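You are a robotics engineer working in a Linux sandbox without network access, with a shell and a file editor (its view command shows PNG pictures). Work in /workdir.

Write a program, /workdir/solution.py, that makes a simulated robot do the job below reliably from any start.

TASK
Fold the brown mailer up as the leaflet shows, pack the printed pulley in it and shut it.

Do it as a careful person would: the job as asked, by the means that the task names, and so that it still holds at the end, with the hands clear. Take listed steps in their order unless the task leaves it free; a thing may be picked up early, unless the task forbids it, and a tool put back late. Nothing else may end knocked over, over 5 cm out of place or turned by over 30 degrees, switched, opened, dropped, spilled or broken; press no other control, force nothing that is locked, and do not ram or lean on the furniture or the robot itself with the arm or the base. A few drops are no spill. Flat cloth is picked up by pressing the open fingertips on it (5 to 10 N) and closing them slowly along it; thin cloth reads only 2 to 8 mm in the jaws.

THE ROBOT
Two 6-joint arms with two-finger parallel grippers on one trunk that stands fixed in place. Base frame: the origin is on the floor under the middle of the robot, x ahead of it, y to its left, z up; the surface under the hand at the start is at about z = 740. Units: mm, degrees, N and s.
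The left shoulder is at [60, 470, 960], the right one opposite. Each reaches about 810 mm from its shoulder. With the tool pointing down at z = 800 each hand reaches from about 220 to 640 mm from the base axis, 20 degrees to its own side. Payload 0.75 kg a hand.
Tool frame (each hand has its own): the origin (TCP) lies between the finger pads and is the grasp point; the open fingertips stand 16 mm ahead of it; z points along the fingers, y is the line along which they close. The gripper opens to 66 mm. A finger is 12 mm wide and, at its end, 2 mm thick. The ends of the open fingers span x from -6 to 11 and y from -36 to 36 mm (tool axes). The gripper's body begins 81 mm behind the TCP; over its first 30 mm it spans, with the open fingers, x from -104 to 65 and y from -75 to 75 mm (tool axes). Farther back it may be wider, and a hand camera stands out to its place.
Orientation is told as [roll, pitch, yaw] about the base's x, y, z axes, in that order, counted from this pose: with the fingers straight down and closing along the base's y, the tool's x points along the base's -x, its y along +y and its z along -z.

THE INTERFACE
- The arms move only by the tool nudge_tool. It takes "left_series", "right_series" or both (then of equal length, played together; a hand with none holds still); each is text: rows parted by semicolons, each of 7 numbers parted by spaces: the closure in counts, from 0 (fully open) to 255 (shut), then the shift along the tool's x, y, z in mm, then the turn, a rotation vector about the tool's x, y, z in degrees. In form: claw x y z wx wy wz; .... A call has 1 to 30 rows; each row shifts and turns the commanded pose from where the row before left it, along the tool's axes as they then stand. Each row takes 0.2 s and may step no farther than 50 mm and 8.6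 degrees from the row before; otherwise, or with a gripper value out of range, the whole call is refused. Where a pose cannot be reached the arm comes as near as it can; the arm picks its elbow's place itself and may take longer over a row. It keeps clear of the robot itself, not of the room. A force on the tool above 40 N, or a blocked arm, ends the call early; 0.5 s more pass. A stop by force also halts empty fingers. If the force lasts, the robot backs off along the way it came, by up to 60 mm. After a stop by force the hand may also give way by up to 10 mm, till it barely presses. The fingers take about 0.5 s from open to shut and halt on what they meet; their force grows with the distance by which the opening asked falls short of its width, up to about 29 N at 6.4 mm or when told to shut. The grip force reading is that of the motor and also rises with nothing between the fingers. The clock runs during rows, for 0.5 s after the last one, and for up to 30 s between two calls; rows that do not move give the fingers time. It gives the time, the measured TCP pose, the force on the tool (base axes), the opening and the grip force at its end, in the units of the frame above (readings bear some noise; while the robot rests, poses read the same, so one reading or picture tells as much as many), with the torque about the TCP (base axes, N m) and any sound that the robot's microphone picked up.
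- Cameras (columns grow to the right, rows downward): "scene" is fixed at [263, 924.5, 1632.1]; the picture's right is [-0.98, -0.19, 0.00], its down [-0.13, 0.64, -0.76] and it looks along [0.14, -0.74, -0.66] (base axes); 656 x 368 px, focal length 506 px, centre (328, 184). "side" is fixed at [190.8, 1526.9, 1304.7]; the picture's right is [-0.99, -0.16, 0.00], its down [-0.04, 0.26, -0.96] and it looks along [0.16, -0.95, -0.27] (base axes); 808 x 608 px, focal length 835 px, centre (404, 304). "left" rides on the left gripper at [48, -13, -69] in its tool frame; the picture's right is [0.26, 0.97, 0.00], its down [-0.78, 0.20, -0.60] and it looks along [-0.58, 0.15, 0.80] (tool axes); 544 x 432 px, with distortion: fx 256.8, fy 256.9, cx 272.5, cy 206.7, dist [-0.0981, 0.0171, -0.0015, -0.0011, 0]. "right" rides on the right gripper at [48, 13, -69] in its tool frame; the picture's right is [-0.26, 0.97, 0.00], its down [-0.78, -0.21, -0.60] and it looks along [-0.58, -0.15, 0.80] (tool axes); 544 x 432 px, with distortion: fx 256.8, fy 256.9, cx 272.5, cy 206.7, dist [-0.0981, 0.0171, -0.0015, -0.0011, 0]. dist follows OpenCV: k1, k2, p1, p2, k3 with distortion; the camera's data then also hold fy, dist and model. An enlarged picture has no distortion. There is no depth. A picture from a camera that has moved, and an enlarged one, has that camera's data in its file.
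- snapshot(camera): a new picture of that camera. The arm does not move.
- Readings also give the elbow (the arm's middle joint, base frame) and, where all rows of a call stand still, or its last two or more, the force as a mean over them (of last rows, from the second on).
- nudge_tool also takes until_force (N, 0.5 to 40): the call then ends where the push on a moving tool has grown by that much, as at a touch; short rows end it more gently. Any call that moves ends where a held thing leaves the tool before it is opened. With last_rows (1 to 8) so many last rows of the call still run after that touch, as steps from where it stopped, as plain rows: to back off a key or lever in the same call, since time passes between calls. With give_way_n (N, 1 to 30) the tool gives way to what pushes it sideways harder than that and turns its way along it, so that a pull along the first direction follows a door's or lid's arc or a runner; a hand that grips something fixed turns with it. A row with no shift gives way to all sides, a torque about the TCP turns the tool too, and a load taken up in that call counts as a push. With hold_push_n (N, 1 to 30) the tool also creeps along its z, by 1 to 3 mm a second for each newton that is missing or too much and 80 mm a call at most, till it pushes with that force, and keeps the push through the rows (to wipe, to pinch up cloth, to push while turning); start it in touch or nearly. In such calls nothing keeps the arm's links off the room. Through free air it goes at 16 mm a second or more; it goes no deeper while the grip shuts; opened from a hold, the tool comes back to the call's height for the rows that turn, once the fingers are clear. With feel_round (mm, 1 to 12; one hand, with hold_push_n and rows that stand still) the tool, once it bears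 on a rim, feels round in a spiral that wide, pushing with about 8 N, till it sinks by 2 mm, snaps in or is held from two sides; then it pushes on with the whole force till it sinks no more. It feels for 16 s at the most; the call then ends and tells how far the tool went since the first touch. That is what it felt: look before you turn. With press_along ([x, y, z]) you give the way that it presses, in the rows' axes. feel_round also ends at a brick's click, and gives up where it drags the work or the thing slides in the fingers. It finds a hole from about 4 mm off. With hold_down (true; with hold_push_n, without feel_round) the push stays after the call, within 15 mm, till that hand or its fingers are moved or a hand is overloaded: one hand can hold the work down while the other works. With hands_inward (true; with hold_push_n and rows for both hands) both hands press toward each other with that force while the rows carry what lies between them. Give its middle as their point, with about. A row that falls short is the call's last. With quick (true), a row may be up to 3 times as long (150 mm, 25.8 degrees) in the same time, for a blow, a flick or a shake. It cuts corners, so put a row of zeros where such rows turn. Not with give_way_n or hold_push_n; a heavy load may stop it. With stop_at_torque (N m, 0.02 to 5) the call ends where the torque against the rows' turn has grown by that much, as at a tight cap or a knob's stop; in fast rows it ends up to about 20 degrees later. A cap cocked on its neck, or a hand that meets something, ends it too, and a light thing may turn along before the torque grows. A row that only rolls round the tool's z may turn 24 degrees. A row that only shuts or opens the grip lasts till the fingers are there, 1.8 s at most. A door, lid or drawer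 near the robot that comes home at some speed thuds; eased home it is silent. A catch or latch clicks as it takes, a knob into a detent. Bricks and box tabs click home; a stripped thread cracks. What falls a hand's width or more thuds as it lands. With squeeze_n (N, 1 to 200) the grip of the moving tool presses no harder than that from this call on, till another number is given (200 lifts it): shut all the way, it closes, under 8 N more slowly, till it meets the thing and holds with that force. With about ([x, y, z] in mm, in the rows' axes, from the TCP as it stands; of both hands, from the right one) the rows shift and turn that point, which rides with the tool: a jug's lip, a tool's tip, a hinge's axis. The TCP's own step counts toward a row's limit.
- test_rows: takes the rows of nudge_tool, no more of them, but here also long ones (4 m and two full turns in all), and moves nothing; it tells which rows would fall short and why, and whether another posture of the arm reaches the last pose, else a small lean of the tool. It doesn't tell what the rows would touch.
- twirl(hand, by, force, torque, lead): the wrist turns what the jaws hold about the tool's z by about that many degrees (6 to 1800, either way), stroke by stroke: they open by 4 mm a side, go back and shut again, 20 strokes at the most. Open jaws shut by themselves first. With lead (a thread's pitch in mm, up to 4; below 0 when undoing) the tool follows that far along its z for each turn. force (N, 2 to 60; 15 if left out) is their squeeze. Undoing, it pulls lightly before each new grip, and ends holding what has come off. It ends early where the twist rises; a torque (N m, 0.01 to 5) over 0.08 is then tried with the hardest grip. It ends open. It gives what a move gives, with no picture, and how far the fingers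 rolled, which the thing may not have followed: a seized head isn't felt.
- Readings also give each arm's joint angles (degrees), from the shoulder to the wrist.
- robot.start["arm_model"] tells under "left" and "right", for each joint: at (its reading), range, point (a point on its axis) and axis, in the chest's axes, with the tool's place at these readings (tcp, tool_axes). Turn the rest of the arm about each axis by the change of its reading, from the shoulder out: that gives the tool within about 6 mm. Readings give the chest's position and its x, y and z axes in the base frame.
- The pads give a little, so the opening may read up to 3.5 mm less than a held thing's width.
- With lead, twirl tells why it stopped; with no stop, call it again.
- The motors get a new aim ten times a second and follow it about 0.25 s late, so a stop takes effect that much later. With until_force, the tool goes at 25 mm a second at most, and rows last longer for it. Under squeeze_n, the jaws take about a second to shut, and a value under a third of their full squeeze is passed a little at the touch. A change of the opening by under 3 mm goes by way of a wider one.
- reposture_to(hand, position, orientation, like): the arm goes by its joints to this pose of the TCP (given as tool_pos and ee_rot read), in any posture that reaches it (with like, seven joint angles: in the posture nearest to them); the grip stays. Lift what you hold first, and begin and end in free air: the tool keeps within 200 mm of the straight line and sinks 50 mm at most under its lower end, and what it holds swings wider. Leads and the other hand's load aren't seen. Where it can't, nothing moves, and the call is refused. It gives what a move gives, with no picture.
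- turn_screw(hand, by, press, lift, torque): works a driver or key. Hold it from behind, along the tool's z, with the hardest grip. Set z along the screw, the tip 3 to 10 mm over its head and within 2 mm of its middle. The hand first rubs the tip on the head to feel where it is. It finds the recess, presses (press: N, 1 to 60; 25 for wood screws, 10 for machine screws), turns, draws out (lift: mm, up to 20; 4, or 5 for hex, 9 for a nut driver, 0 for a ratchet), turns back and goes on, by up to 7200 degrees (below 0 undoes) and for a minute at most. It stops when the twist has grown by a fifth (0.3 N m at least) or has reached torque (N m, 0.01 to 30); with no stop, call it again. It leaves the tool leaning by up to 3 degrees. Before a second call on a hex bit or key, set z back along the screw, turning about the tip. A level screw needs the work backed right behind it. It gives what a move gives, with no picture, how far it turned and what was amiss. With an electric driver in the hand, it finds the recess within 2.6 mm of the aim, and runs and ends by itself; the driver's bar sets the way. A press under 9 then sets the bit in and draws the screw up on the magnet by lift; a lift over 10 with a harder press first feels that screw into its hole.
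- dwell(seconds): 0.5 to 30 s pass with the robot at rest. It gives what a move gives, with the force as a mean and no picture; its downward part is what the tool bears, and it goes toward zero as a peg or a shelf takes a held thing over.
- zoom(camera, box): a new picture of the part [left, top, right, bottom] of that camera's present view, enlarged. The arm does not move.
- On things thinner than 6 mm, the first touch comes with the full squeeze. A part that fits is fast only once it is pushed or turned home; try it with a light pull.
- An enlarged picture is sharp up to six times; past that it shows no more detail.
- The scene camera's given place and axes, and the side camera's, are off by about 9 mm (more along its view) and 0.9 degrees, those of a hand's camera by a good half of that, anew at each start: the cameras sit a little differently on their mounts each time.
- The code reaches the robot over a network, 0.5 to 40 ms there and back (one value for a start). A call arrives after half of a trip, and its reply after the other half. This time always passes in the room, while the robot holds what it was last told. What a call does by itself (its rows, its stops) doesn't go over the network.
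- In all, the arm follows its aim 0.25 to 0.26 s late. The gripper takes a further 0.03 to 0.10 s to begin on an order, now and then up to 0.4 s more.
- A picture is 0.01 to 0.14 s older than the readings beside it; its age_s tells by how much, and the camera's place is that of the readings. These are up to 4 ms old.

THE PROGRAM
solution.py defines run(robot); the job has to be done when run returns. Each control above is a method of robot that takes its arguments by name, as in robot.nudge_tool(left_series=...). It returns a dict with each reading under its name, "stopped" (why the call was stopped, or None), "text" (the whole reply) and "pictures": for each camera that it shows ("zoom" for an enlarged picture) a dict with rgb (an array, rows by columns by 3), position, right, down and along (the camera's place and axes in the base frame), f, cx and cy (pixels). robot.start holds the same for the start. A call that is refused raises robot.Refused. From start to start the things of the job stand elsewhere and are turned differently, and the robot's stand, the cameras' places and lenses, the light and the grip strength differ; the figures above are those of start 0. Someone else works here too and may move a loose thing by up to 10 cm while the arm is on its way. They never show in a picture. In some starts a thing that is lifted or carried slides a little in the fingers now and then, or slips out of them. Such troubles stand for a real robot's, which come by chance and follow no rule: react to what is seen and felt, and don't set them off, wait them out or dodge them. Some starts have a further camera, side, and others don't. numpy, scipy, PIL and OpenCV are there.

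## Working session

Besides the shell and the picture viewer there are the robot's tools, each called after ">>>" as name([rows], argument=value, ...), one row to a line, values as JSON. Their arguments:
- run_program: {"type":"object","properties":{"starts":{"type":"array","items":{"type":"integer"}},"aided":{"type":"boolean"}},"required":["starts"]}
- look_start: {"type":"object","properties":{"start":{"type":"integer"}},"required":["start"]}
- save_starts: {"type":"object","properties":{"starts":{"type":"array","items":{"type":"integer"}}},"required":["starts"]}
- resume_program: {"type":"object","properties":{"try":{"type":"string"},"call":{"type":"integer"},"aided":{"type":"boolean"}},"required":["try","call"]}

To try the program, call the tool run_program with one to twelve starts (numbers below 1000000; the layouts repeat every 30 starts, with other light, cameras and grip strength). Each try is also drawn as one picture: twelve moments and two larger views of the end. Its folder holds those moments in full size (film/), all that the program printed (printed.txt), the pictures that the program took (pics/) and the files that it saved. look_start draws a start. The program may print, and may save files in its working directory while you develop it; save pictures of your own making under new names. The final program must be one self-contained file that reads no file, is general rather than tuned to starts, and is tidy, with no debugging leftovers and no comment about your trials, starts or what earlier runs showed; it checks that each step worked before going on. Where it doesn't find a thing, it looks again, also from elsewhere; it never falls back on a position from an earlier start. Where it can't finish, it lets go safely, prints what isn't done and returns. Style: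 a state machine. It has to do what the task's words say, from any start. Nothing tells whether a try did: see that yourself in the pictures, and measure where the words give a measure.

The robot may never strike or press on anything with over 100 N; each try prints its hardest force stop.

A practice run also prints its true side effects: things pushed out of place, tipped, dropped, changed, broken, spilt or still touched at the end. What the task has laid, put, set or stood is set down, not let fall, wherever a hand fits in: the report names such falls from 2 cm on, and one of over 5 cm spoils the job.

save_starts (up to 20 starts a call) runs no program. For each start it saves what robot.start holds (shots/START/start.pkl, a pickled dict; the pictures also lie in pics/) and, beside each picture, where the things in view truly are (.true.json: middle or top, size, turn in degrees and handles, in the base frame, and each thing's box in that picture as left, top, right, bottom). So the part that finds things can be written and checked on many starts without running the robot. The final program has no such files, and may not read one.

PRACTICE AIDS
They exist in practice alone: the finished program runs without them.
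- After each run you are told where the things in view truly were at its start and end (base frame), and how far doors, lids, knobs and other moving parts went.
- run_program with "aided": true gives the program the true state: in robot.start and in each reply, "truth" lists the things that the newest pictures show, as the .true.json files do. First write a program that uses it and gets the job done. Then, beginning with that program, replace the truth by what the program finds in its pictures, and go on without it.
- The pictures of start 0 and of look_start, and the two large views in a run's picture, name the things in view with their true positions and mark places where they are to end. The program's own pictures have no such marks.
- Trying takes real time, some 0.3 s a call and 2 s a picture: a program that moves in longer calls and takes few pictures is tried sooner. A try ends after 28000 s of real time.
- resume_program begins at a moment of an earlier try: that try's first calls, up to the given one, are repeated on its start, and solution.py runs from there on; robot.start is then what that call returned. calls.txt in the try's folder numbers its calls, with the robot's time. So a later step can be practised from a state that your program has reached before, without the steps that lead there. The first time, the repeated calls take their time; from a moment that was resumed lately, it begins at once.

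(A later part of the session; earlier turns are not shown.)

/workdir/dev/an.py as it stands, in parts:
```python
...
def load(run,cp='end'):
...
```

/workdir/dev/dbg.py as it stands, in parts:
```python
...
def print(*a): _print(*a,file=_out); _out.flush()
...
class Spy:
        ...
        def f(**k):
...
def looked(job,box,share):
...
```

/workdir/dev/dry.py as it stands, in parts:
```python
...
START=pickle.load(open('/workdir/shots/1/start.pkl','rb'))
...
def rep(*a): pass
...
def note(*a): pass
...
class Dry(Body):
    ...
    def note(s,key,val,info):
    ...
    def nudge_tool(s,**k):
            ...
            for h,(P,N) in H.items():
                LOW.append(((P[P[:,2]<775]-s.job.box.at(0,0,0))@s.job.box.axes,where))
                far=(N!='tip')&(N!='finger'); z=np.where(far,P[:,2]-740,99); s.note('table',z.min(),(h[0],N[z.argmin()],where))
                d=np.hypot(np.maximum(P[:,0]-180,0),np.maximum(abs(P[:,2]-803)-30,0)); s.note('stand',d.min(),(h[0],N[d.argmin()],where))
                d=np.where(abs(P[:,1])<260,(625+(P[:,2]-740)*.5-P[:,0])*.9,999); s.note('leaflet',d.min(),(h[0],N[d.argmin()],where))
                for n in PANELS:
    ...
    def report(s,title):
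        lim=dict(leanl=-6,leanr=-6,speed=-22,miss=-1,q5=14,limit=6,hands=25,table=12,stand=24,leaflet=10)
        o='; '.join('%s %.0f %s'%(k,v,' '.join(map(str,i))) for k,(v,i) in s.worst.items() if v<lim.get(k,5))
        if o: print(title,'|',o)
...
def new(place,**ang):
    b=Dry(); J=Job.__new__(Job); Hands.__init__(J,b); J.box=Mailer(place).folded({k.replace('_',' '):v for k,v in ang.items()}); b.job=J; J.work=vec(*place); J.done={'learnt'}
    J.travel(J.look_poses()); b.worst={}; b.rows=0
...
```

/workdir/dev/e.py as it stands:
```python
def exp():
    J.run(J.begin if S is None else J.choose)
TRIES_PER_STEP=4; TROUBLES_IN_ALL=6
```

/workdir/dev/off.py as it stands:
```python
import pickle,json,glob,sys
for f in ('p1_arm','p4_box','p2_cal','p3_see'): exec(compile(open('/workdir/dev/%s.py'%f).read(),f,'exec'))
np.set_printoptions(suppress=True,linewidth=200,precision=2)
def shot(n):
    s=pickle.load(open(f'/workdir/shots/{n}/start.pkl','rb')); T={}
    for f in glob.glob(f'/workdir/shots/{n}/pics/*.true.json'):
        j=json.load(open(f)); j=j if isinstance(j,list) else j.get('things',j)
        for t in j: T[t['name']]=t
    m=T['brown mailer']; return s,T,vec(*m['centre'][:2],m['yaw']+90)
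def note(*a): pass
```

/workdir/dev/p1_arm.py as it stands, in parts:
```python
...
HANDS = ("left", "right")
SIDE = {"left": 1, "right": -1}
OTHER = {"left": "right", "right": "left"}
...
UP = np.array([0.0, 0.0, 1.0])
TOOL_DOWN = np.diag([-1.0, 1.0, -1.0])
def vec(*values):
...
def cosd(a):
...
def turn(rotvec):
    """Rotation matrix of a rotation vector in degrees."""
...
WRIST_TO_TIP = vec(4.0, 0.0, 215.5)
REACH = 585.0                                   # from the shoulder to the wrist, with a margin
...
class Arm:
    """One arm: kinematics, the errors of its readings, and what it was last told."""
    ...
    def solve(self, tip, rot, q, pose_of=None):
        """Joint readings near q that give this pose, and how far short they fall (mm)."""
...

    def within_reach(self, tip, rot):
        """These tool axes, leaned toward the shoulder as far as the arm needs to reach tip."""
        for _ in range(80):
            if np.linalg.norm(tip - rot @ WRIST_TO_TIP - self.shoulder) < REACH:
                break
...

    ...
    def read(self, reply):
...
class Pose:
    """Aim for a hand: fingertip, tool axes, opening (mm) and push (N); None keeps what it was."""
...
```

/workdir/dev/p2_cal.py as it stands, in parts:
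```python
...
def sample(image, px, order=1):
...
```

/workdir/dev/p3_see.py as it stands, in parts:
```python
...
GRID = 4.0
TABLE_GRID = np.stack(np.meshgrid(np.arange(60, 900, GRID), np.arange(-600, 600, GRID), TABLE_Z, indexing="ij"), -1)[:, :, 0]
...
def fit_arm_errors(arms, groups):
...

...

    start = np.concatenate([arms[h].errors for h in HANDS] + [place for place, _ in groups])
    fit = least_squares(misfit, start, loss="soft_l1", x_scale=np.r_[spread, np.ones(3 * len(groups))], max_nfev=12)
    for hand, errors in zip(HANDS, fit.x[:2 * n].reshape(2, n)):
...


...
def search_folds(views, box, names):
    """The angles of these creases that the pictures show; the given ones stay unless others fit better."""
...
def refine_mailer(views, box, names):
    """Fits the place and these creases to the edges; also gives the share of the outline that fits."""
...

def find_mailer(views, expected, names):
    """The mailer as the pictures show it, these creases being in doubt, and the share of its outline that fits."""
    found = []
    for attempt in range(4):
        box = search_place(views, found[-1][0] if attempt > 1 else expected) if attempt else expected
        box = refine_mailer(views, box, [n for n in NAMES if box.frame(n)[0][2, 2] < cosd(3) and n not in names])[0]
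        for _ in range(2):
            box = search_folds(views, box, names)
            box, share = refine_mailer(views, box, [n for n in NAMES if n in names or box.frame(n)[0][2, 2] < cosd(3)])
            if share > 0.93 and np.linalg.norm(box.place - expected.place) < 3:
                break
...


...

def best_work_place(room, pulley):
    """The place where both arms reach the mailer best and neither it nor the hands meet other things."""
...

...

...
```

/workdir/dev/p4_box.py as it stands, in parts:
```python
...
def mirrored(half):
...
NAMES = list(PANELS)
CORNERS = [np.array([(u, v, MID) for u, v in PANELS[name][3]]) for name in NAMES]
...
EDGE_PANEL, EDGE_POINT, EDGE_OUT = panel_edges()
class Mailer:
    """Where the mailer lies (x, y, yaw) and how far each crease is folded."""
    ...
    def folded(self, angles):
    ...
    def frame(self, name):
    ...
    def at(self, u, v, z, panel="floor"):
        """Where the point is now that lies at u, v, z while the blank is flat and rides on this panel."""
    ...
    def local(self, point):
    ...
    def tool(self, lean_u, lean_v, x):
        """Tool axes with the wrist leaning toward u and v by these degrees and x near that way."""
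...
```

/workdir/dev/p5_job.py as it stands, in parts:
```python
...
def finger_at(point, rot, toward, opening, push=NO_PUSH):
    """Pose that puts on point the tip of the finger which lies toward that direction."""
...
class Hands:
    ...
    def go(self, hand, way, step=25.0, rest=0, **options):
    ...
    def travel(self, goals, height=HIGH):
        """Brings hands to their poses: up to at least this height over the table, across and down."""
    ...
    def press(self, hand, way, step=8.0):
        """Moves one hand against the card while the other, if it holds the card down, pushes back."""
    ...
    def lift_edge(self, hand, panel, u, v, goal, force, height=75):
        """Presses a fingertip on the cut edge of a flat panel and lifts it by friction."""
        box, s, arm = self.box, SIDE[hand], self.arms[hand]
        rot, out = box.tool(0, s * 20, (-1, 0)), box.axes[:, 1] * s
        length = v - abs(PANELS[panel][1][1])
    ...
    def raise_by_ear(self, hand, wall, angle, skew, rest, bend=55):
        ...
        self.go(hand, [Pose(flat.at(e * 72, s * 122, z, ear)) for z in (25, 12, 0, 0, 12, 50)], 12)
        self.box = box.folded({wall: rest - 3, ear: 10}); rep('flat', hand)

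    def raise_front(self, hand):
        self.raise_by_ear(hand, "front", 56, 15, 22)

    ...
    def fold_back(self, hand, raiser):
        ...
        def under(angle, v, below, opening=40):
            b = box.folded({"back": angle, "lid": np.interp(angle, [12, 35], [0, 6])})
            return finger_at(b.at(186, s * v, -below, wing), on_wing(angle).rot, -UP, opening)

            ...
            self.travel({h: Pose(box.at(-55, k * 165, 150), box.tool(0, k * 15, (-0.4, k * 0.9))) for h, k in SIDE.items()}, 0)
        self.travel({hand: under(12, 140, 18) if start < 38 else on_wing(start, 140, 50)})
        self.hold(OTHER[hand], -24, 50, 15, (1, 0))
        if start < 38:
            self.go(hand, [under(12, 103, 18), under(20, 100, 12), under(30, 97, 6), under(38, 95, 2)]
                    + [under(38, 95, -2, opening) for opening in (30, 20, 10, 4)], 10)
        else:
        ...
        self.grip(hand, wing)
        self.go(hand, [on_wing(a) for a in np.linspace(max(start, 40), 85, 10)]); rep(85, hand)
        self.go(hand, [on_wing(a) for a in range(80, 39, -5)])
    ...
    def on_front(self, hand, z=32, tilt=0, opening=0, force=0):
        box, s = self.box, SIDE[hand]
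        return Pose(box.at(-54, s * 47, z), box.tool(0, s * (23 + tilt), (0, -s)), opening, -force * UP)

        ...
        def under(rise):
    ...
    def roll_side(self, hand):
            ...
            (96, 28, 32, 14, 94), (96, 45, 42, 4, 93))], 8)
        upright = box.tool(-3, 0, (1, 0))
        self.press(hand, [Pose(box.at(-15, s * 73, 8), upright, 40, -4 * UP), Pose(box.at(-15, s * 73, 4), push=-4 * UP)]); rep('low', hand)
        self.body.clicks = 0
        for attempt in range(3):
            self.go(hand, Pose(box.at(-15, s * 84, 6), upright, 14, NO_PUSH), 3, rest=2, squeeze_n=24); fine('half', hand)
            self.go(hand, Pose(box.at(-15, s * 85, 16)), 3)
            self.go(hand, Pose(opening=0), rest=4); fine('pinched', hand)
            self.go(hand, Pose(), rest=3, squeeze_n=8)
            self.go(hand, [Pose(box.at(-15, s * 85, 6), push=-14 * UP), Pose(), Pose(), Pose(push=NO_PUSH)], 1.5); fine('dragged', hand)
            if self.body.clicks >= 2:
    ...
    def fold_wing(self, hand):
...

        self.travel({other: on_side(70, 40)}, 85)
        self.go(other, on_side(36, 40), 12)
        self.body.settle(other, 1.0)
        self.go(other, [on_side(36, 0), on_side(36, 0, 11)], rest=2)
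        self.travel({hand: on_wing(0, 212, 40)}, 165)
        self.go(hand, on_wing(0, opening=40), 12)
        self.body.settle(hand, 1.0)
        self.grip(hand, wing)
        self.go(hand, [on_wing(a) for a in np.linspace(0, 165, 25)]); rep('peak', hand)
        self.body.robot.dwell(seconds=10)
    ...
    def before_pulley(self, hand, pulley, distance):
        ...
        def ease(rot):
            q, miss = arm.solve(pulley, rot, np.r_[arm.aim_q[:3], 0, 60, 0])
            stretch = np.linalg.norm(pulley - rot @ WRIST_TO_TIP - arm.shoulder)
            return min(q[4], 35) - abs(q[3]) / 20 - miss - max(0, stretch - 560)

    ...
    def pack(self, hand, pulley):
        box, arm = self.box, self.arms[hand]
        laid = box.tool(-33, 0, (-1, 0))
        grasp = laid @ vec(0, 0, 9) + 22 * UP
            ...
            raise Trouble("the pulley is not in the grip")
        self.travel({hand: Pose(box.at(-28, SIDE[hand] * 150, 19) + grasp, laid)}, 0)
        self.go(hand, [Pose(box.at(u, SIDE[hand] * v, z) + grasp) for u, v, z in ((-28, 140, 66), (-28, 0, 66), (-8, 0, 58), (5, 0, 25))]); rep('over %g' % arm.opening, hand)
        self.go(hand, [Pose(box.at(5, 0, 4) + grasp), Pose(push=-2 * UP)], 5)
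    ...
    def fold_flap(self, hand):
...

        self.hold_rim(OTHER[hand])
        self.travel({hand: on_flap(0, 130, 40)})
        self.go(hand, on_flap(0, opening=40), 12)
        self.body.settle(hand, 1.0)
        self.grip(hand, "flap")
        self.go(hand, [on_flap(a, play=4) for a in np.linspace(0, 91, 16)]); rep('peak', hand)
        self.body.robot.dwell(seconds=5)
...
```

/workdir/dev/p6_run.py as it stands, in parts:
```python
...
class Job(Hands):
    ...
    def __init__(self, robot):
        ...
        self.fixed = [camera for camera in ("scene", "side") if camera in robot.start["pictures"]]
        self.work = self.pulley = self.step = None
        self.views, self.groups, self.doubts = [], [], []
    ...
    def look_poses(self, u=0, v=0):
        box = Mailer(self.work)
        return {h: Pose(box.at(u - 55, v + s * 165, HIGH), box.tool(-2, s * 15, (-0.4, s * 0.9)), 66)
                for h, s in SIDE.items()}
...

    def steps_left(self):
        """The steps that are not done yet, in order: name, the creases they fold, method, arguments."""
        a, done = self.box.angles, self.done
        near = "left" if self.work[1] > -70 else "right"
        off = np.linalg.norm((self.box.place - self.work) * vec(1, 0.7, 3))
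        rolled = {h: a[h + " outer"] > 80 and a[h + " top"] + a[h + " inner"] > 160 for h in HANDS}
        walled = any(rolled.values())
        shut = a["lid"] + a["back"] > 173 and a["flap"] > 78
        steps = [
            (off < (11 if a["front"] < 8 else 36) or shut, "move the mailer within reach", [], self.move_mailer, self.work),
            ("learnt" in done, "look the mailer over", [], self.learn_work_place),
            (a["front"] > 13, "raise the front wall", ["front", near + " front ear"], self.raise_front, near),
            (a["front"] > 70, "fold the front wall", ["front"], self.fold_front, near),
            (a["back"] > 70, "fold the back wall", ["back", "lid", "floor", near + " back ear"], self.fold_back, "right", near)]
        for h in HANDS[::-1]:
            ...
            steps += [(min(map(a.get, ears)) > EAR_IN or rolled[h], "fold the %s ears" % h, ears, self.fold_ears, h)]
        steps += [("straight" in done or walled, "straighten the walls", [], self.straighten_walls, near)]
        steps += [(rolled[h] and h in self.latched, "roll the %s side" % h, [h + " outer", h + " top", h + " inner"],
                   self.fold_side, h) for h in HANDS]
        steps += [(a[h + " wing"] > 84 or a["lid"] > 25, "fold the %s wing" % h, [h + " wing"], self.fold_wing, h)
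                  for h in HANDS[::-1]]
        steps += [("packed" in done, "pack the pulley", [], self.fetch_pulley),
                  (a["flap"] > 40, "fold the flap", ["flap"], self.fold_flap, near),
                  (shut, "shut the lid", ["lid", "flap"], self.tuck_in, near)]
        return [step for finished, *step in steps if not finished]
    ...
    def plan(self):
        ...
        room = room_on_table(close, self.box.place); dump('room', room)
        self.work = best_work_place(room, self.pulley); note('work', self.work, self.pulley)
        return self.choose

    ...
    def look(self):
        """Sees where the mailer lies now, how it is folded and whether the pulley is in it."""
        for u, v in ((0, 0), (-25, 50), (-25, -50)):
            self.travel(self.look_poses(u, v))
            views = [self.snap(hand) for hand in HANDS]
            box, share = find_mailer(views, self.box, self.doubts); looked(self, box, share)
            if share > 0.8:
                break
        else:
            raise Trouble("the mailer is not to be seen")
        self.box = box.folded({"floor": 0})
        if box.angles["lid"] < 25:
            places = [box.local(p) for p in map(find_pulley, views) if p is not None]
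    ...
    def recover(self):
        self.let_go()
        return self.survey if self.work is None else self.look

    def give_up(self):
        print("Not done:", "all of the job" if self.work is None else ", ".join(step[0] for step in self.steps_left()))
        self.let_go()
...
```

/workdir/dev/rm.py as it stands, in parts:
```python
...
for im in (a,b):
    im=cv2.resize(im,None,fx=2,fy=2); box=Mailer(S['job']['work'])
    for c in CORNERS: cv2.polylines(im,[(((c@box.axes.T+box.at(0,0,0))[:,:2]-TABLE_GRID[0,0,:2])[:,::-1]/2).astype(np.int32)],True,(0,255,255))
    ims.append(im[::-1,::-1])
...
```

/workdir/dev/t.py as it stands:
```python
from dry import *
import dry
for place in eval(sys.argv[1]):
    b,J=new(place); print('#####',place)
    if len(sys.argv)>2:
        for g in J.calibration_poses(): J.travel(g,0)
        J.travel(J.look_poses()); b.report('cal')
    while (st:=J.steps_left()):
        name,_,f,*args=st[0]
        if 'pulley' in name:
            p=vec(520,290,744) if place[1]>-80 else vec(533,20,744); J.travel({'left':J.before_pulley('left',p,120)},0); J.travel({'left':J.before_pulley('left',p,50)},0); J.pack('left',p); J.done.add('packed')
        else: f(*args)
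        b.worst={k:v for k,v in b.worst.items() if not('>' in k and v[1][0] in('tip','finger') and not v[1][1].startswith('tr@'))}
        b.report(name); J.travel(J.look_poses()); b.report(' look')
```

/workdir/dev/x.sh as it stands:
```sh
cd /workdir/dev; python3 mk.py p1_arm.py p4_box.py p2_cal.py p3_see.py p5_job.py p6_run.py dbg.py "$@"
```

```bash
cd /workdir/dev; python3 - <<'E'
s=open('dry.py').read()
s=s.replace("""d=np.where(abs(P[:,1])<260,(625+(P[:,2]-740)*.5-P[:,0])*.9,999); s.note('leaflet',d.min(),(h[0],N[d.argmin()],where))""",
"""Q=(P-vec(*WORLD['leaflet'][:2],740))@turn([0,0,WORLD['leaflet'][2]+90]); d=np.maximum(np.maximum(abs(Q[:,1])-210,(-96.5+Q[:,2]*.5-Q[:,0])*.9),Q[:,2]-265); s.note('leaflet',d.min(),(h[0],N[d.argmin()],where))
                if 'pack' not in where and 'packed' not in s.job.done:
                    Q=P-vec(*WORLD['pulley'],740); r=np.hypot(Q[:,0],Q[:,1]); d=np.minimum(np.maximum(r-24,Q[:,2]-28),np.maximum(r-75,Q[:,2]-10)); s.note('pulley',d.min(),(h[0],N[d.argmin()],where))""")
s=s.replace("LOW=[]","LOW=[]; WORLD=dict(leaflet=(722,0,-90),pulley=(520,290))")
s=s.replace("LOW.append(((P[P[:,2]<775]-s.job.box.at(0,0,0))@s.job.box.axes,where))","pass")
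s=s.replace("lim=dict(leanl=-6,leanr=-6,speed=-22,miss=-1,q5=14,limit=6,hands=25,table=12,stand=24,leaflet=10)","lim=dict(leanl=-9,leanr=-9,speed=-30,miss=-2.5,q5=10,limit=-1,hands=19,table=9,stand=12,leaflet=10,pulley=5)").replace("lim.get(k,5)","lim.get(k,3.5)")
open('dry.py','w').write(s)
open('t.py','w').write('''from dry import *
import dry
WORLDS={7:dict(leaflet=(561,-530,-123),pulley=(533,20)),8:dict(leaflet=(700,-400,-120),pulley=(593,118))}
if len(sys.argv)>2: WORLD.update(WORLDS.get(int(sys.argv[2]),{}))
only=sys.argv[3] if len(sys.argv)>3 else ''
real=Dry.nudge_tool
def skip(s,**k):
    for h,Q in s.queue.items():
        if Q: a=s.arms[h]; a.q,_,a.claw=Q[-1]; a.opening=max(2.2,66*(1-a.claw/255))
    s.queue={h:[] for h in HANDS}; s.clicks=2; return {'stopped':None}
for place in eval(sys.argv[1]):
    b,J=new(place); print('#####',place)
    while (st:=J.steps_left()):
        name,_,f,*args=st[0]; on=re.search(only,name); Dry.nudge_tool=real if on else skip
        if 'pulley' in name:
            p=vec(*WORLD['pulley'],744)
            if on: J.travel({'left':J.before_pulley('left',p,120)},0); J.travel({'left':J.before_pulley('left',p,50)},0); J.pack('left',p)
            J.done.add('packed')
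        else: f(*args)
        b.worst={k:v for k,v in b.worst.items() if on and not('>' in k and v[1][0] in('tip','finger') and not v[1][1].startswith('tr@'))}
        b.report(name); J.travel(J.look_poses()); b.report(' look')
''')
E
(python3 t.py "[(365,-165,-6)]" 7 'wall|ears|roll|right wing' > /tmp/s1.txt 2>&1 &  python3 t.py "[(350,-180,-2)]" 7 'wall|ears|roll|right wing' > /tmp/s2.txt 2>&1; wait); cat /tmp/s1.txt /tmp/s2.txt; python3 - <<'E'
from dry import *
a=Arm('left',START); print(a.shoulder,a.limits.tolist()); P=a.points; print([np.linalg.norm(P[i+1]-P[i]) for i in range(5)])
for z in (750,800,860):
  for d in range(560,640,4):
    tip=vec(60+d*.5,470-d*.866,z); q,m=a.solve(tip,TOOL_DOWN,a.q)
    if m>1: print(z,d,np.linalg.norm(tip-TOOL_DOWN@WRIST_TO_TIP-a.shoulder),q); break
E
```

```text
##### (365, -165, -6)
raise the front wall | stand 3 r cam raise_by_ear:158
fold the back wall | leaflet -23 r rail tr@fold_back:205
fold the left ears | pulley 2 l rail fold_ear:238
roll the left side | leanl -12 [314]
##### (350, -180, -2)
raise the front wall | stand 1 r cam raise_by_ear:158
fold the front wall | stand 8 r rail tr@fold_front:183
fold the back wall | leanl -10 [57]; leaflet -28 r rail tr@fold_back:205
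fold the right ears | leaflet 4 r mount tr@fold_ear:237
fold the left ears | pulley 2 l rail fold_ear:238
straighten the walls | leaflet 5 r mount right_walls:260
roll the left side | leanl -13 [314]
[ 60. 470. 960.] [[-175.0, 175.0], [-104.0, 70.0], [2.0, 178.0], [-175.0, 175.0], [-105.0, 126.0], [-175.0, 175.0]]
[np.float64(48.0), np.float64(305.87409174364547), np.float64(199.99439992159782), np.float64(100.00104999448759), np.float64(104.72454344612828)]
750 600 602.0219348163321 [60. 70. 25.  0. 84. 60.]
800 604 608.5328241730268 [60. 70.  9.  0. 96. 60.]
860 596 609.0489475370596 [60. 63. 20.  0. 96. 60.]
```

```bash
cd /workdir/dev; mkdir -p old/v50; cp p*.py dbg.py old/v50/; python3 - <<'E'
def sub(f,pairs):
    s=open(f).read()
    for a,b in pairs:
        assert s.count(a)==1,(f,a,s.count(a)); s=s.replace(a,b)
    open(f,'w').write(s)
open('ed.py','w').write('''def sub(f,*pairs):
    s=open(f).read()
    for a,b in zip(pairs[::2],pairs[1::2]):
        assert s.count(a)==1,(f,a,s.count(a)); s=s.replace(a,b)
    open(f,'w').write(s)
''')
sub('p1_arm.py',[('''    def within_reach(self, tip, rot):''','''    def stretch(self, tip, rot):
        return np.linalg.norm(tip - rot @ WRIST_TO_TIP - self.shoulder)

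    def within_reach(self, tip, rot):'''),
("if np.linalg.norm(tip - rot @ WRIST_TO_TIP - self.shoulder) < REACH:","if self.stretch(tip, rot) < REACH:")])
sub('p5_job.py',[
('''            return finger_at(b.at(186, s * v, -below, wing), on_wing(angle).rot, -UP, opening)''',
'''            swing = turn([0, 0, s * np.interp(angle, [20, 45], [35, 0])])
            return finger_at(b.at(186, s * v, -below, wing), swing @ on_wing(angle).rot, -UP, opening)'''),
("under(12, 140, 18) if start < 38 else","under(12, 140, 18) if start < 45 else"),
("        if start < 38:\n","        if start < 45:\n"),
('''under(30, 97, 6), under(38, 95, 2)]
                    + [under(38, 95, -2, opening)''','''under(30, 97, 6), under(38, 95, 2), under(45, 95, 2)]
                    + [under(45, 95, -2, opening)'''),
("np.linspace(max(start, 40), 85, 10)","np.linspace(max(start, 47), 85, 9)"),
('self.raise_by_ear(hand, "front", 56, 15, 22)','self.raise_by_ear(hand, "front", 56, np.clip(10 - SIDE[hand] * self.box.place[2], 3, 15), 22)'),
('''            stretch = np.linalg.norm(pulley - rot @ WRIST_TO_TIP - arm.shoulder)
            return min(q[4], 35) - abs(q[3]) / 20 - miss - max(0, stretch - 560)''','''            return min(q[4], 35) - abs(q[3]) / 20 - miss - max(0, arm.stretch(pulley, rot) - 560)'''),
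])
sub('p3_see.py',[("max_nfev=12","max_nfev=50")])
E
(python3 t.py "[(365,-165,-6),(372,-170,-6),(355,-170,-4)]" 7 'front wall|back wall' > /tmp/s1.txt 2>&1 &  python3 t.py "[(364,-20,-5),(355,-15,-8),(380,-25,-2)]" 0 'front wall|back wall' > /tmp/s2.txt 2>&1; wait); cat /tmp/s1.txt /tmp/s2.txt
```

```text
##### (365, -165, -6)
raise the front wall | table -9 r mount raise_by_ear:160
fold the back wall | leaflet -5 r mount raise_by_ear:166
##### (372, -170, -6)
raise the front wall | table -9 r mount raise_by_ear:160
fold the back wall | leanl -11 [57]; leaflet -13 r mount raise_by_ear:166
##### (355, -170, -4)
raise the front wall | table -4 r mount raise_by_ear:160
fold the front wall | stand 10 r rail tr@fold_front:183
fold the back wall | leaflet -2 r mount raise_by_ear:166
##### (364, -20, -5)
##### (355, -15, -8)
fold the back wall | stand 7 r rail fold_back:218
##### (380, -25, -2)
```

```bash
cd /workdir/dev; python3 - <<'E'
from ed import sub
s=open('p3_see.py').read(); a=s.index('def best_work_place')
s=s[:a]+'''def lack_of_room(room, points, margin=0):
    return np.maximum(margin - sample(room, (points - TABLE_GRID[0, 0, :2])[..., ::-1] / GRID), 0)


def leading_hand(place):
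    """The hand that comes at the front of a mailer in this place more easily."""
    return "left" if place[2] < place[1] / 20 else "right"


def closer_hand(place):
    return "left" if place[1] > 0 else "right"


def first_work_place(room, pulley):
    """The place where both arms reach the flat blank best and neither it nor the hands meet other things."""
    far_edge, near_edge = EDGE_POINT[EDGE_POINT[:, 0] > 60, :2], EDGE_POINT[EDGE_POINT[:, 0] <= 60, :2]
    pressed = np.array(mirrored([(-30, 155), (76, 141)]))
    low_hands = np.array(mirrored([(-85, 255), (0, 262), (95, 255), (150, 220)]))
    high_hands = np.array(mirrored([(205, 200), (175, 250), (130, 300)]))
    cameras = np.array(mirrored([(-85, 285), (-10, 325), (95, 285)]))
    spots = np.stack(np.meshgrid(np.arange(340, 421, 4), np.arange(-200, 201, 5)), -1).reshape(-1, 1, 2)
    x, y = spots[:, 0].T
    found = []
    for yaw in range(-17, 18, 2):
        axes = turn([0, 0, yaw])[:2, :2].T
        s = np.array([SIDE[leading_hand((0, across, yaw))] for across in y])
        awkward = [(x - 364) / 14, (y + 20) / 45, (s * yaw + 5) / 5, (1 - s) / 2,
                   np.minimum(s * y + 30, 0) / 12, np.maximum(350 + 3 * s * yaw - x, 0) / 5]
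        cost = np.square(awkward).sum(0)
        for points, margin, weight in ((far_edge, 6, 0.7), (near_edge, 6, 0.05), (pressed, 10, 0.5)):
            cost += weight * lack_of_room(room, spots + points @ axes, margin).max(1)
        off_tray = np.linalg.norm(spots + high_hands @ axes - pulley[:2], axis=2) > 100
        cost += 0.1 * (np.minimum(lack_of_room(room, spots + high_hands @ axes), 40) * off_tray).sum(1)
        cost += 0.1 * np.minimum(lack_of_room(room, spots + low_hands @ axes), 30).sum(1)
        cost += 0.15 * np.maximum(50 - np.linalg.norm(spots + cameras @ axes - pulley[:2], axis=2), 0).sum(1)
        found.append((cost.min(), vec(*spots[cost.argmin(), 0], yaw)))
    return min(found, key=lambda f: f[0])[1]


def last_work_place(room, first):
    """The place nearest the middle between the arms to which the box can slide once its walls are up."""
    s = SIDE[closer_hand(first)]
    on_table = np.array([(68, 100), (68, 0), (68, -100), (-40, s * 100), (-30, -s * 30)]) @ turn([0, 0, 5 * s])[:2, :2].T
    way = np.linspace(first[:2], vec(364, 20 * s), 30)
    free = np.cumsum(lack_of_room(room, way[:, None] + on_table).max(1)) == 0
    return vec(*way[max(free.sum() - 1, 0)], 5 * s)
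'''
open('p3_see.py','w').write(s)
sub('p3_see.py',
'''def find_mailer(views, expected, names):
    """The mailer as the pictures show it, these creases being in doubt, and the share of its outline that fits."""
    found = []
''','''def find_mailer(views, expected, doubted, locked):
    """The mailer as the pictures show it, and the share of its outline that fits."""
    raised = [n for n in NAMES if expected.frame(n)[0][2, 2] < cosd(3) and n not in doubted + locked]
    found = []
''',
'''refine_mailer(views, box, [n for n in NAMES if box.frame(n)[0][2, 2] < cosd(3) and n not in names])[0]''','''refine_mailer(views, box, raised)[0]''',
'''            box = search_folds(views, box, names)
            box, share = refine_mailer(views, box, [n for n in NAMES if n in names or box.frame(n)[0][2, 2] < cosd(3)])
''','''            box, share = refine_mailer(views, search_folds(views, box, doubted), raised + doubted)
''')
sub('p5_job.py',
'np.clip(10 - SIDE[hand] * self.box.place[2], 3, 15)','15',
'''        upright = box.tool(-3, 0, (1, 0))
        self.press(hand, [Pose(box.at(-15, s * 73, 8), upright, 40, -4 * UP), Pose(box.at(-15, s * 73, 4), push=-4 * UP)]); rep('low', hand)
''','''        for lean in range(3, 19):
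            u, upright = 0.8 * lean - 17, box.tool(-lean, 0, (1, 0))
            if self.arms[hand].stretch(box.at(u, s * 85, 6), upright) < REACH:
                break
        self.press(hand, [Pose(box.at(u, s * 73, z), upright, 40, -4 * UP) for z in (8, 4)]); rep('low', hand)
''',
'Pose(box.at(-15, s * 84, 6), upright','Pose(box.at(u, s * 84, 6), upright',
'Pose(box.at(-15, s * 85, 16))','Pose(box.at(u, s * 85, 16))',
'Pose(box.at(-15, s * 85, 6), push','Pose(box.at(u, s * 85, 6), push',
'''        self.travel({other: on_side(70, 40)}, 85)
''','''        start = box.angles[wing]
        self.travel({other: on_side(70, 40)}, 85)
''',
'on_wing(0, 212, 40)','on_wing(start, 212, 40)','on_wing(0, opening=40)','on_wing(start, opening=40)','np.linspace(0, 165, 25)','np.linspace(start, 165, 25)',
'''        self.hold_rim(OTHER[hand])
        self.travel({hand: on_flap(0, 130, 40)})
        self.go(hand, on_flap(0, opening=40), 12)''','''        start = box.angles["flap"]
        self.hold_rim(OTHER[hand])
        self.travel({hand: on_flap(start, 130, 40)})
        self.go(hand, on_flap(start, opening=40), 12)''','np.linspace(0, 91, 16)','np.linspace(start, 91, 16)',
'''            return min(q[4], 35) - abs(q[3]) / 20 - miss - max(0, arm.stretch(pulley, rot) - 560)''',
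'''            u, v, _ = self.box.local(pulley - 110 * rot[:, 2])
            from_lid = np.hypot(u - 54, max(abs(v) - 80, 0))
            return min(q[4], 35) - abs(q[3]) / 20 - miss - max(arm.stretch(pulley, rot), 560) + min(from_lid, 105)''',
'''        self.travel({hand: Pose(box.at(-28, SIDE[hand] * 150, 19) + grasp, laid)}, 0)
        self.go(hand, [Pose(box.at(u, SIDE[hand] * v, z)''','''        u, v, _ = box.local(pulley)
        self.travel({hand: Pose(box.at(u, s * max(s * v, 215), 19) + on_pulley - pulley, arm.aim[1])}, 0)
        self.travel({hand: Pose(box.at(-28, s * 190, 19) + grasp, laid)}, 0)
        self.go(hand, [Pose(box.at(u, s * v, z)''',
'((-28, 140, 66), (-28, 0, 66)','((-28, 150, 19), (-28, 140, 66), (-28, 0, 66)',
'''        box, arm = self.box, self.arms[hand]
        laid''','''        box, s, arm = self.box, SIDE[hand], self.arms[hand]
        laid''')
sub('p6_run.py',
'self.work = self.pulley = self.step = None','self.places = self.pulley = self.step = None',
'''        box = Mailer(self.work)
''','''        box = Mailer(min(self.places, key=lambda place: abs(place[1] - self.box.place[1])))
''',
'''        near = "left" if self.work[1] > -70 else "right"
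        off = np.linalg.norm((self.box.place - self.work) * vec(1, 0.7, 3))
        rolled = {h: a[h + " outer"] > 80 and a[h + " top"] + a[h + " inner"] > 160 for h in HANDS}
        walled = any(rolled.values())
''','''        closer = closer_hand(self.places[0])
        rolled = {h: self.is_rolled(h) for h in HANDS}
        winged = {h: a[h + " wing"] > 84 or a["lid"] > 25 for h in HANDS}
        work = self.places[1] if winged[closer] else self.places[0]
        lead, off = leading_hand(work), np.linalg.norm((self.box.place - work) * vec(1, 0.7, 3))
        leeway = 9 + 2 * self.tries["move the mailer within reach"] if a["front"] < 8 else 36
''',
'''(off < (11 if a["front"] < 8 else 36) or shut, "move the mailer within reach", [], self.move_mailer, self.work)''','''(off < leeway or a["lid"] > 25, "move the mailer within reach", [], self.move_mailer, work)''',
'''near + " front ear"], self.raise_front, near)''','''lead + " front ear"], self.raise_front, lead)''',
'self.fold_front, near)','self.fold_front, lead)',
'''near + " back ear"], self.fold_back, "right", near)''','''lead + " back ear"], self.fold_back, closer, lead)''',
'''done or walled, "straighten the walls", [], self.straighten_walls, near)''','''done or any(rolled.values()), "straighten the walls", [], self.straighten_walls, lead)''',
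'(rolled[h] and h in self.latched, "roll','(rolled[h], "roll',
'''        steps += [(a[h + " wing"] > 84 or a["lid"] > 25, "fold the %s wing" % h, [h + " wing"], self.fold_wing, h)
                  for h in HANDS[::-1]]''','''        steps += [(winged[h], "fold the %s wing" % h, [h + " wing"], self.fold_wing, h) for h in (closer, OTHER[closer])]''',
'self.fold_flap, near)','self.fold_flap, lead)','self.tuck_in, near)','self.tuck_in, lead)',
'''    def steps_left(self):''','''    def is_rolled(self, hand):
        """Whether this side wall is seen to stand rolled in; if its tabs did not click, after a second try."""
        outer, top, inner = (self.box.angles[hand + part] for part in (" outer", " top", " inner"))
        if hand in self.latched:
            return outer > 80 and top + inner > 140
        return outer > 85 and top + inner > 165 and self.tries["roll the %s side" % hand] > 1

    def locked_creases(self):
        """The creases that the rolled side walls keep at right angles."""
        return [h + part for h in filter(self.is_rolled, HANDS)
                for part in (" front ear", " back ear", " outer", " top", " inner")]

    def steps_left(self):''',
'''        self.work = best_work_place(room, self.pulley); note('work', self.work, self.pulley)
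''','''        first = first_work_place(room, self.pulley)
        self.places = [first, last_work_place(room, first)]; note('work', self.places, self.pulley)
''',
'''        for u, v in ((0, 0), (-25, 50), (-25, -50)):
            self.travel(self.look_poses(u, v))
            views = [self.snap(hand) for hand in HANDS]
            box, share = find_mailer(views, self.box, self.doubts); looked(self, box, share)
            if share > 0.8:
                break
''','''        views = []
        for u, v in ((0, 0), (-25, 50), (-25, -50)):
            self.travel(self.look_poses(u, v))
            views = views[-2:] + [self.snap(hand) for hand in HANDS]
            box, share = find_mailer(views, self.box, self.doubts, self.locked_creases()); looked(self, box, share)
            as_expected = all(abs(box.angles[name] - self.box.angles[name]) < 20 for name in self.doubts)
            if share > 0.8 and (as_expected or len(views) > 2):
                break
''',
'''        self.box = box.folded({"floor": 0})
''','''        self.box = box
        self.box = box.folded({"floor": 0, **dict.fromkeys(self.locked_creases(), 90)})
''',
'return self.survey if self.work is None else self.look','return self.look if self.places else self.survey',
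'''"all of the job" if self.work is None else ", ".join(step[0] for step in self.steps_left()))''','''", ".join(step[0] for step in self.steps_left()) if self.places else "all of the job")''')
sub('dry.py',"J.work=vec(*place); J.done={'learnt'}","J.places=[vec(*place),vec(*place) if abs(place[1])<50 else vec(364,50*np.sign(place[1]),5*np.sign(place[1]))]; J.done={'learnt'}; J.tries=Counter()")
E
cat > wp.py <<'E'
exec(open('/workdir/dev/off.py').read())
import glob,time
for d in sorted(glob.glob('/workdir/runs/'+sys.argv[1])):
    try: room=pickle.load(open(d+'/room.pkl','rb'))
    except Exception: continue
    l=[l for l in open(d+'/out.txt') if l.startswith('work')][0]; p=vec(*map(float,l.rsplit('[',1)[1].strip(' ]\n').split()))
    t=time.time(); A=first_work_place(room,p); print(d[-11:],p,A,leading_hand(A),last_work_place(room,A),'%.1fs'%(time.time()-t))
E
python3 wp.py '04[89]*'
```

```text
048_start11 [498. 326. 744.] [364. -20.  -5.] left [364. -20.  -5.] 1.5s
048_start16 [348. 343. 744.] [364. -20.  -5.] left [364. -20.  -5.] 1.4s
/048_start2 [520. 286. 744.] [364. -25.  -5.] left [364. -20.  -5.] 1.5s
/048_start7 [534.  22. 744.] [ 364. -165.   -5.] right [364. -20.  -5.] 1.5s
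049_start15 [498. 309. 744.] [352. -20.  -5.] left [364. -20.  -5.] 1.5s
/049_start3 [685. 237. 744.] [368. -20.  -5.] left [364. -20.  -5.] 1.4s
/049_start4 [435. 298. 744.] [364. -20.  -5.] left [364. -20.  -5.] 1.4s
/049_start6 [526. 294. 744.] [364. -20.  -5.] left [364. -20.  -5.] 1.4s
/049_start9 [512. 351. 744.] [364. -20.  -5.] left [364. -20.  -5.] 1.4s
```

```bash
cd /workdir/dev; python3 - <<'E'
from ed import sub
sub('p3_see.py','(-30, -s * 30)','(-42, -s * 42)')
sub('p6_run.py','''        winged = {h: a[h + " wing"] > 84 or a["lid"] > 25 for h in HANDS}''','''        closing = self.tries["shut the lid"] > 0 and a["lid"] > 25
        winged = {h: a[h + " wing"] > 84 or closing for h in HANDS}''','off < leeway or a["lid"] > 25','off < leeway or closing')
E
python3 wp.py '048*7'
(python3 t.py "[(364,-165,-5)]" 7 'back wall|roll the left|move|wing|pulley|flap|lid' > /tmp/s1.txt 2>&1 &  python3 t.py "[(364,-20,-5)]" 0 'roll|pulley' > /tmp/s2.txt 2>&1; wait); cat /tmp/s1.txt /tmp/s2.txt; sh x.sh e.py
```

```text
/048_start7 [534.  22. 744.] [ 364. -165.   -5.] right [364. -20.  -5.] 1.5s
##### (364, -165, -5)
fold the back wall | leanl -9 [57]; leaflet -6 r mount raise_by_ear:166
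move the mailer within reach | R>right wing 0 rail take_front:273
fold the left wing | leanl -15 [352]
shut the lid | leanl -20 [445]
##### (364, -20, -5)
```

```bash
cd /workdir/dev; python3 - <<'E'
from ed import sub
sub('p5_job.py','''        return Pose(box.at(-54, s * 47, z), box.tool(0, s * (23 + tilt), (0, -s)), opening, -force * UP)''','''        off_wing = -9 if box.angles[hand + " wing"] > 40 else 0
        return Pose(box.at(-54, s * 47, z), box.tool(off_wing, s * (23 + tilt), (0, -s)), opening, -force * UP)''')
sub('rm.py',"""    im=cv2.resize(im,None,fx=2,fy=2); box=Mailer(S['job']['work'])
    for c in CORNERS: cv2""","""    im=cv2.resize(im,None,fx=2,fy=2); A=first_work_place(room,vec(*map(float,[l for l in open(d+'/out.txt') if l.startswith('work')][0].rsplit('[',1)[1].strip(' ]\\n').split())))
    for box,c in [(Mailer(A),c) for c in CORNERS]+[(Mailer(last_work_place(room,A)),CORNERS[0])]: cv2""")
E
python3 t.py "[(364,-165,-5)]" 7 'move'; python3 rm.py 048_start7
```

```text
##### (364, -165, -5)
```

View /workdir/pics/m.png

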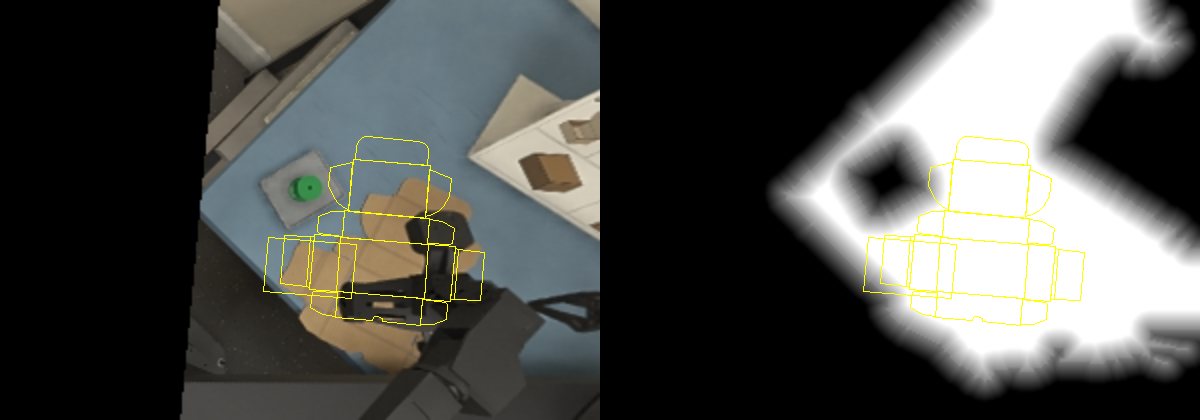

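```bash
cd /workdir/dev; sed -i 's/(-42, -s \* 42)/(-54, -s * 58)/' p3_see.py; python3 wp.py '048*'; sh x.sh e.py
```

```text
048_start11 [498. 326. 744.] [364. -20.  -5.] left [364. -20.  -5.] 1.5s
048_start16 [348. 343. 744.] [364. -20.  -5.] left [364. -20.  -5.] 1.5s
/048_start2 [520. 286. 744.] [364. -25.  -5.] left [364. -20.  -5.] 1.5s
/048_start7 [534.  22. 744.] [ 364. -165.   -5.] right [364. -30.  -5.] 1.5s
```

>>> run_program(starts=[7,8,35,39,30,31,40,42,44,48], aided=true)

```text
start 7: the program ran to its end; ended at 263 s after 155 calls; force stops 2, the hardest at 40 N; side effects: po box is still touched; picture: runs/050_start7/film.png
truly, at the start (base frame, mm): brown mailer middle [300.0, -136.0, 741.0], turned -117.0 degrees; printed pulley middle [533.0, 20.0, 756.0], turned 121.0 degrees; brown mailer inside top [304.0, -137.0, 743.0], turned -117.0 degrees; brown mailer right lid wing middle [400.0, -294.0, 741.0], turned to 0.0 degrees (shut 90.0, open 0.0); brown mailer tuck flap middle [510.0, -241.0, 741.0], turned to -0.0 degrees (shut 90.0, open 0.0); mailer leaflet middle [561.0, -530.0, 873.0], turned -123.0 degrees; brown mailer lid middle [443.0, -207.0, 741.0], turned to -0.0 degrees (shut 90.0, open 0.0); brown mailer right back ear middle [322.0, -268.0, 741.0], turned to 0.0 degrees (shut 90.0, open 0.0); brown mailer back wall middle [372.0, -172.0, 741.0], turned to -0.0 degrees (shut 90.0, open 0.0); brown mailer right outer wall middle [249.0, -238.0, 741.0], turned to -0.0 degrees (shut 90.0, open 0.0); brown mailer right wall top middle [235.0, -265.0, 741.0], turned to 0.0 degrees (shut 90.0, open 0.0); brown mailer right inner wall middle [222.0, -291.0, 741.0], turned to 0.0 degrees (shut 90.0, open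 0.0); brown mailer left lid wing middle [487.0, -122.0, 741.0], turned to 0.0 degrees (shut 90.0, open 0.0); brown mailer left back ear middle [420.0, -74.0, 741.0], turned to 0.0 degrees (shut 90.0, open 0.0); brown mailer right front ear middle [181.0, -197.0, 741.0], turned to -0.0 degrees (shut 90.0, open 0.0); brown mailer front wall middle [229.0, -100.0, 741.0], turned to 0.0 degrees (shut 90.0, open 0.0)
truly, at the end (base frame, mm): brown mailer middle [368.0, -179.0, 741.0], turned -97.0 degrees; printed pulley middle [538.0, 30.0, 756.0], turned 119.0 degrees; brown mailer inside top [372.0, -180.0, 743.0], turned -97.0 degrees; brown mailer back wall middle [448.0, -190.0, 742.0], turned to 0.1 degrees (shut 90.0, open 0.0); brown mailer left outer wall middle [383.0, -65.0, 742.0], turned to 0.1 degrees (shut 90.0, open 0.0); brown mailer left back ear middle [460.0, -82.0, 742.0], turned to 1.0 degrees (shut 90.0, open 0.0); brown mailer front wall middle [289.0, -169.0, 750.0], turned to 17.8 degrees (shut 90.0, open 0.0); brown mailer left wall top middle [386.0, -36.0, 742.0], turned to 0.1 degrees (shut 90.0, open 0.0); brown mailer lid middle [526.0, -200.0, 742.0], turned to -0.2 degrees (shut 90.0, open 0.0); brown mailer left front ear middle [304.0, -62.0, 749.0], turned to 0.2 degrees (shut 90.0, open 0.0); brown mailer right back ear middle [432.0, -297.0, 742.0], turned to 0.5 degrees (shut 90.0, open 0.0); brown mailer left lid wing middle [539.0, -105.0, 742.0], turned to 0.3 degrees (shut 90.0, open 0.0); brown mailer right outer wall middle [353.0, -293.0, 742.0], turned to 0.1 degrees (shut 90.0, open 0.0); brown mailer left inner wall middle [390.0, -7.0, 742.0], turned to 0.1 degrees (shut 90.0, open 0.0); brown mailer right front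 ear middle [278.0, -276.0, 754.0], turned to 11.5 degrees (shut 90.0, open 0.0); brown mailer right wall top middle [349.0, -323.0, 742.0], turned to 0.0 degrees (shut 90.0, open 0.0)
truly, parts that move: brown mailer right lid wing turns from 90 (shut) to 0 (open) degrees: 0 at the start, 0 to 0.3 on the way, 0.3 at the end; brown mailer tuck flap turns from 90 (shut) to 0 (open) degrees: -0 at the start, -0 to -0 on the way, -0 at the end; brown mailer lid turns from 90 (shut) to 0 (open) degrees: -0 at the start, -0.2 to -0 on the way, -0.2 at the end; brown mailer right back ear turns from 90 (shut) to 0 (open) degrees: 0 at the start, 0 to 0.5 on the way, 0.5 at the end; brown mailer back wall turns from 90 (shut) to 0 (open) degrees: -0 at the start, -0 to 0.1 on the way, 0.1 at the end; brown mailer right outer wall turns from 90 (shut) to 0 (open) degrees: -0 at the start, -0 to 0.2 on the way, 0.1 at the end; brown mailer right wall top turns from 90 (shut) to 0 (open) degrees: 0 at the start, -0.1 to 0 on the way, 0 at the end; brown mailer right inner wall turns from 90 (shut) to 0 (open) degrees: 0 at the start, -0.1 to 0 on the way, -0 at the end

start 8: the program ran to its end; ended at 902 s after 445 calls; force stops 0; side effects: none; picture: runs/050_start8/film.png
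truly, at the start (base frame, mm): brown mailer middle [370.0, -92.0, 741.0], turned -140.0 degrees; printed pulley middle [593.0, 118.0, 756.0], turned -162.0 degrees; brown mailer inside top [373.0, -95.0, 743.0], turned -140.0 degrees; brown mailer right back ear middle [337.0, -222.0, 741.0], turned to 0.0 degrees (shut 90.0, open 0.0); brown mailer left front ear middle [403.0, 38.0, 741.0], turned to -0.0 degrees (shut 90.0, open 0.0); brown mailer right lid wing middle [398.0, -277.0, 741.0], turned to 0.0 degrees (shut 90.0, open 0.0); brown mailer right outer wall middle [281.0, -165.0, 741.0], turned to -0.0 degrees (shut 90.0, open 0.0); brown mailer right wall top middle [258.0, -184.0, 741.0], turned to 0.0 degrees (shut 90.0, open 0.0); brown mailer back wall middle [421.0, -154.0, 741.0], turned to -0.0 degrees (shut 90.0, open 0.0); brown mailer right inner wall middle [236.0, -203.0, 741.0], turned to 0.0 degrees (shut 90.0, open 0.0); brown mailer front wall middle [319.0, -30.0, 741.0], turned to 0.0 degrees (shut 90.0, open 0.0); brown mailer lid middle [472.0, -215.0, 741.0], turned to -0.0 degrees (shut 90.0, open 0.0); brown mailer left outer wall middle [459.0, -19.0, 741.0], turned to -0.0 degrees (shut 90.0, open 0.0); brown mailer left wall top middle [482.0, 0.0, 741.0], turned to 0.0 degrees (shut 90.0, open 0.0); brown mailer right front ear middle [236.0, -100.0, 741.0], turned to -0.0 degrees (shut 90.0, open 0.0); brown mailer tuck flap middle [520.0, -273.0, 741.0], turned to -0.0 degrees (shut 90.0, open 0.0)
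truly, at the end (base frame, mm): brown mailer middle [384.0, -27.0, 742.0], turned -102.0 degrees; printed pulley middle [388.0, -30.0, 755.0], turned -103.0 degrees; brown mailer inside top [388.0, -28.0, 743.0], turned -102.0 degrees; brown mailer right wall top middle [367.0, -110.0, 794.0], turned to 95.0 degrees (shut 90.0, open 0.0); brown mailer left wall top middle [402.0, 57.0, 795.0], turned to 80.5 degrees (shut 90.0, open 0.0); brown mailer right front ear middle [336.0, -104.0, 767.0], turned to 89.5 degrees (shut 90.0, open 0.0); brown mailer right outer wall middle [366.0, -113.0, 768.0], turned to 89.5 degrees (shut 90.0, open 0.0); brown mailer left front ear middle [371.0, 63.0, 767.0], turned to 89.5 degrees (shut 90.0, open 0.0); brown mailer right lid wing middle [369.0, -101.0, 773.0], turned to 92.8 degrees (shut 90.0, open 0.0); brown mailer right inner wall middle [367.0, -107.0, 768.0], turned to 85.1 degrees (shut 90.0, open 0.0); brown mailer left lid wing middle [400.0, 48.0, 773.0], turned to 91.7 degrees (shut 90.0, open 0.0); brown mailer left outer wall middle [402.0, 60.0, 768.0], turned to 89.5 degrees (shut 90.0, open 0.0); brown mailer left inner wall middle [401.0, 53.0, 770.0], turned to 98.6 degrees (shut 90.0, open 0.0); brown mailer right back ear middle [396.0, -116.0, 766.0], turned to 89.5 degrees (shut 90.0, open 0.0); brown mailer left back ear middle [431.0, 50.0, 766.0], turned to 89.5 degrees (shut 90.0, open 0.0); brown mailer lid middle [384.0, -27.0, 792.0], turned to 91.1 degrees (shut 90.0, open 0.0)
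truly, parts that move: brown mailer right back ear turns from 90 (shut) to 0 (open) degrees: 0 at the start, -27.8 to 144.1 on the way, 89.5 at the end; brown mailer left front ear turns from 90 (shut) to 0 (open) degrees: -0 at the start, -16.6 to 147.1 on the way, 89.5 at the end; brown mailer right lid wing turns from 90 (shut) to 0 (open) degrees: 0 at the start, -9.8 to 155.8 on the way, 92.8 at the end; brown mailer right outer wall turns from 90 (shut) to 0 (open) degrees: -0 at the start, -0.1 to 90.5 on the way, 89.5 at the end; brown mailer right wall top turns from 90 (shut) to 0 (open) degrees: 0 at the start, -1.1 to 98.3 on the way, 95 at the end; brown mailer back wall turns from 90 (shut) to 0 (open) degrees: -0 at the start, -0 to 91.5 on the way, 91.4 at the end; brown mailer right inner wall turns from 90 (shut) to 0 (open) degrees: 0 at the start, 0 to 109 on the way, 85.1 at the end; brown mailer front wall turns from 90 (shut) to 0 (open) degrees: 0 at the start, 0 to 141.4 on the way, 88.9 at the end

start 35: the program ran to its end; ended at 908 s after 444 calls; force stops 0; side effects: none; picture: runs/050_start35/film.png
truly, at the start (base frame, mm): brown mailer middle [295.0, 33.0, 741.0], turned -87.0 degrees; printed pulley middle [516.0, 298.0, 756.0], turned -118.0 degrees; brown mailer inside top [299.0, 34.0, 743.0], turned -87.0 degrees; brown mailer right back ear middle [381.0, -70.0, 741.0], turned to 0.0 degrees (shut 90.0, open 0.0); brown mailer right outer wall middle [302.0, -81.0, 741.0], turned to -0.0 degrees (shut 90.0, open 0.0); brown mailer right wall top middle [304.0, -111.0, 741.0], turned to 0.0 degrees (shut 90.0, open 0.0); brown mailer back wall middle [376.0, 38.0, 741.0], turned to -0.0 degrees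 (shut 90.0, open 0.0); brown mailer right inner wall middle [306.0, -141.0, 741.0], turned to 0.0 degrees (shut 90.0, open 0.0); brown mailer right lid wing middle [461.0, -53.0, 741.0], turned to 0.0 degrees (shut 90.0, open 0.0); brown mailer right front ear middle [223.0, -80.0, 741.0], turned to -0.0 degrees (shut 90.0, open 0.0); brown mailer lid middle [454.0, 43.0, 741.0], turned to -0.0 degrees (shut 90.0, open 0.0); brown mailer front wall middle [215.0, 28.0, 741.0], turned to 0.0 degrees (shut 90.0, open 0.0); brown mailer left inner wall middle [285.0, 207.0, 741.0], turned to 0.0 degrees (shut 90.0, open 0.0); brown mailer left back ear middle [368.0, 146.0, 741.0], turned to 0.0 degrees (shut 90.0, open 0.0); brown mailer left wall top middle [286.0, 178.0, 741.0], turned to 0.0 degrees (shut 90.0, open 0.0); brown mailer left outer wall middle [288.0, 148.0, 741.0], turned to -0.0 degrees (shut 90.0, open 0.0)
truly, at the end (base frame, mm): brown mailer middle [370.0, -12.0, 741.0], turned -97.0 degrees; printed pulley middle [380.0, -15.0, 755.0], turned 152.0 degrees; brown mailer inside top [374.0, -12.0, 743.0], turned -97.0 degrees; brown mailer left wall top middle [381.0, 73.0, 795.0], turned to 80.3 degrees (shut 90.0, open 0.0); brown mailer right wall top middle [359.0, -96.0, 795.0], turned to 88.6 degrees (shut 90.0, open 0.0); brown mailer left front ear middle [350.0, 77.0, 767.0], turned to 89.5 degrees (shut 90.0, open 0.0); brown mailer left lid wing middle [380.0, 64.0, 773.0], turned to 92.0 degrees (shut 90.0, open 0.0); brown mailer left outer wall middle [382.0, 76.0, 768.0], turned to 89.5 degrees (shut 90.0, open 0.0); brown mailer left inner wall middle [381.0, 69.0, 770.0], turned to 98.8 degrees (shut 90.0, open 0.0); brown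 mailer right front ear middle [328.0, -92.0, 767.0], turned to 89.5 degrees (shut 90.0, open 0.0); brown mailer right outer wall middle [358.0, -100.0, 768.0], turned to 89.5 degrees (shut 90.0, open 0.0); brown mailer right lid wing middle [360.0, -87.0, 773.0], turned to 92.6 degrees (shut 90.0, open 0.0); brown mailer left back ear middle [411.0, 69.0, 766.0], turned to 89.5 degrees (shut 90.0, open 0.0); brown mailer right inner wall middle [359.0, -93.0, 769.0], turned to 90.7 degrees (shut 90.0, open 0.0); brown mailer lid middle [370.0, -12.0, 792.0], turned to 91.1 degrees (shut 90.0, open 0.0); brown mailer right back ear middle [389.0, -100.0, 766.0], turned to 89.5 degrees (shut 90.0, open 0.0)
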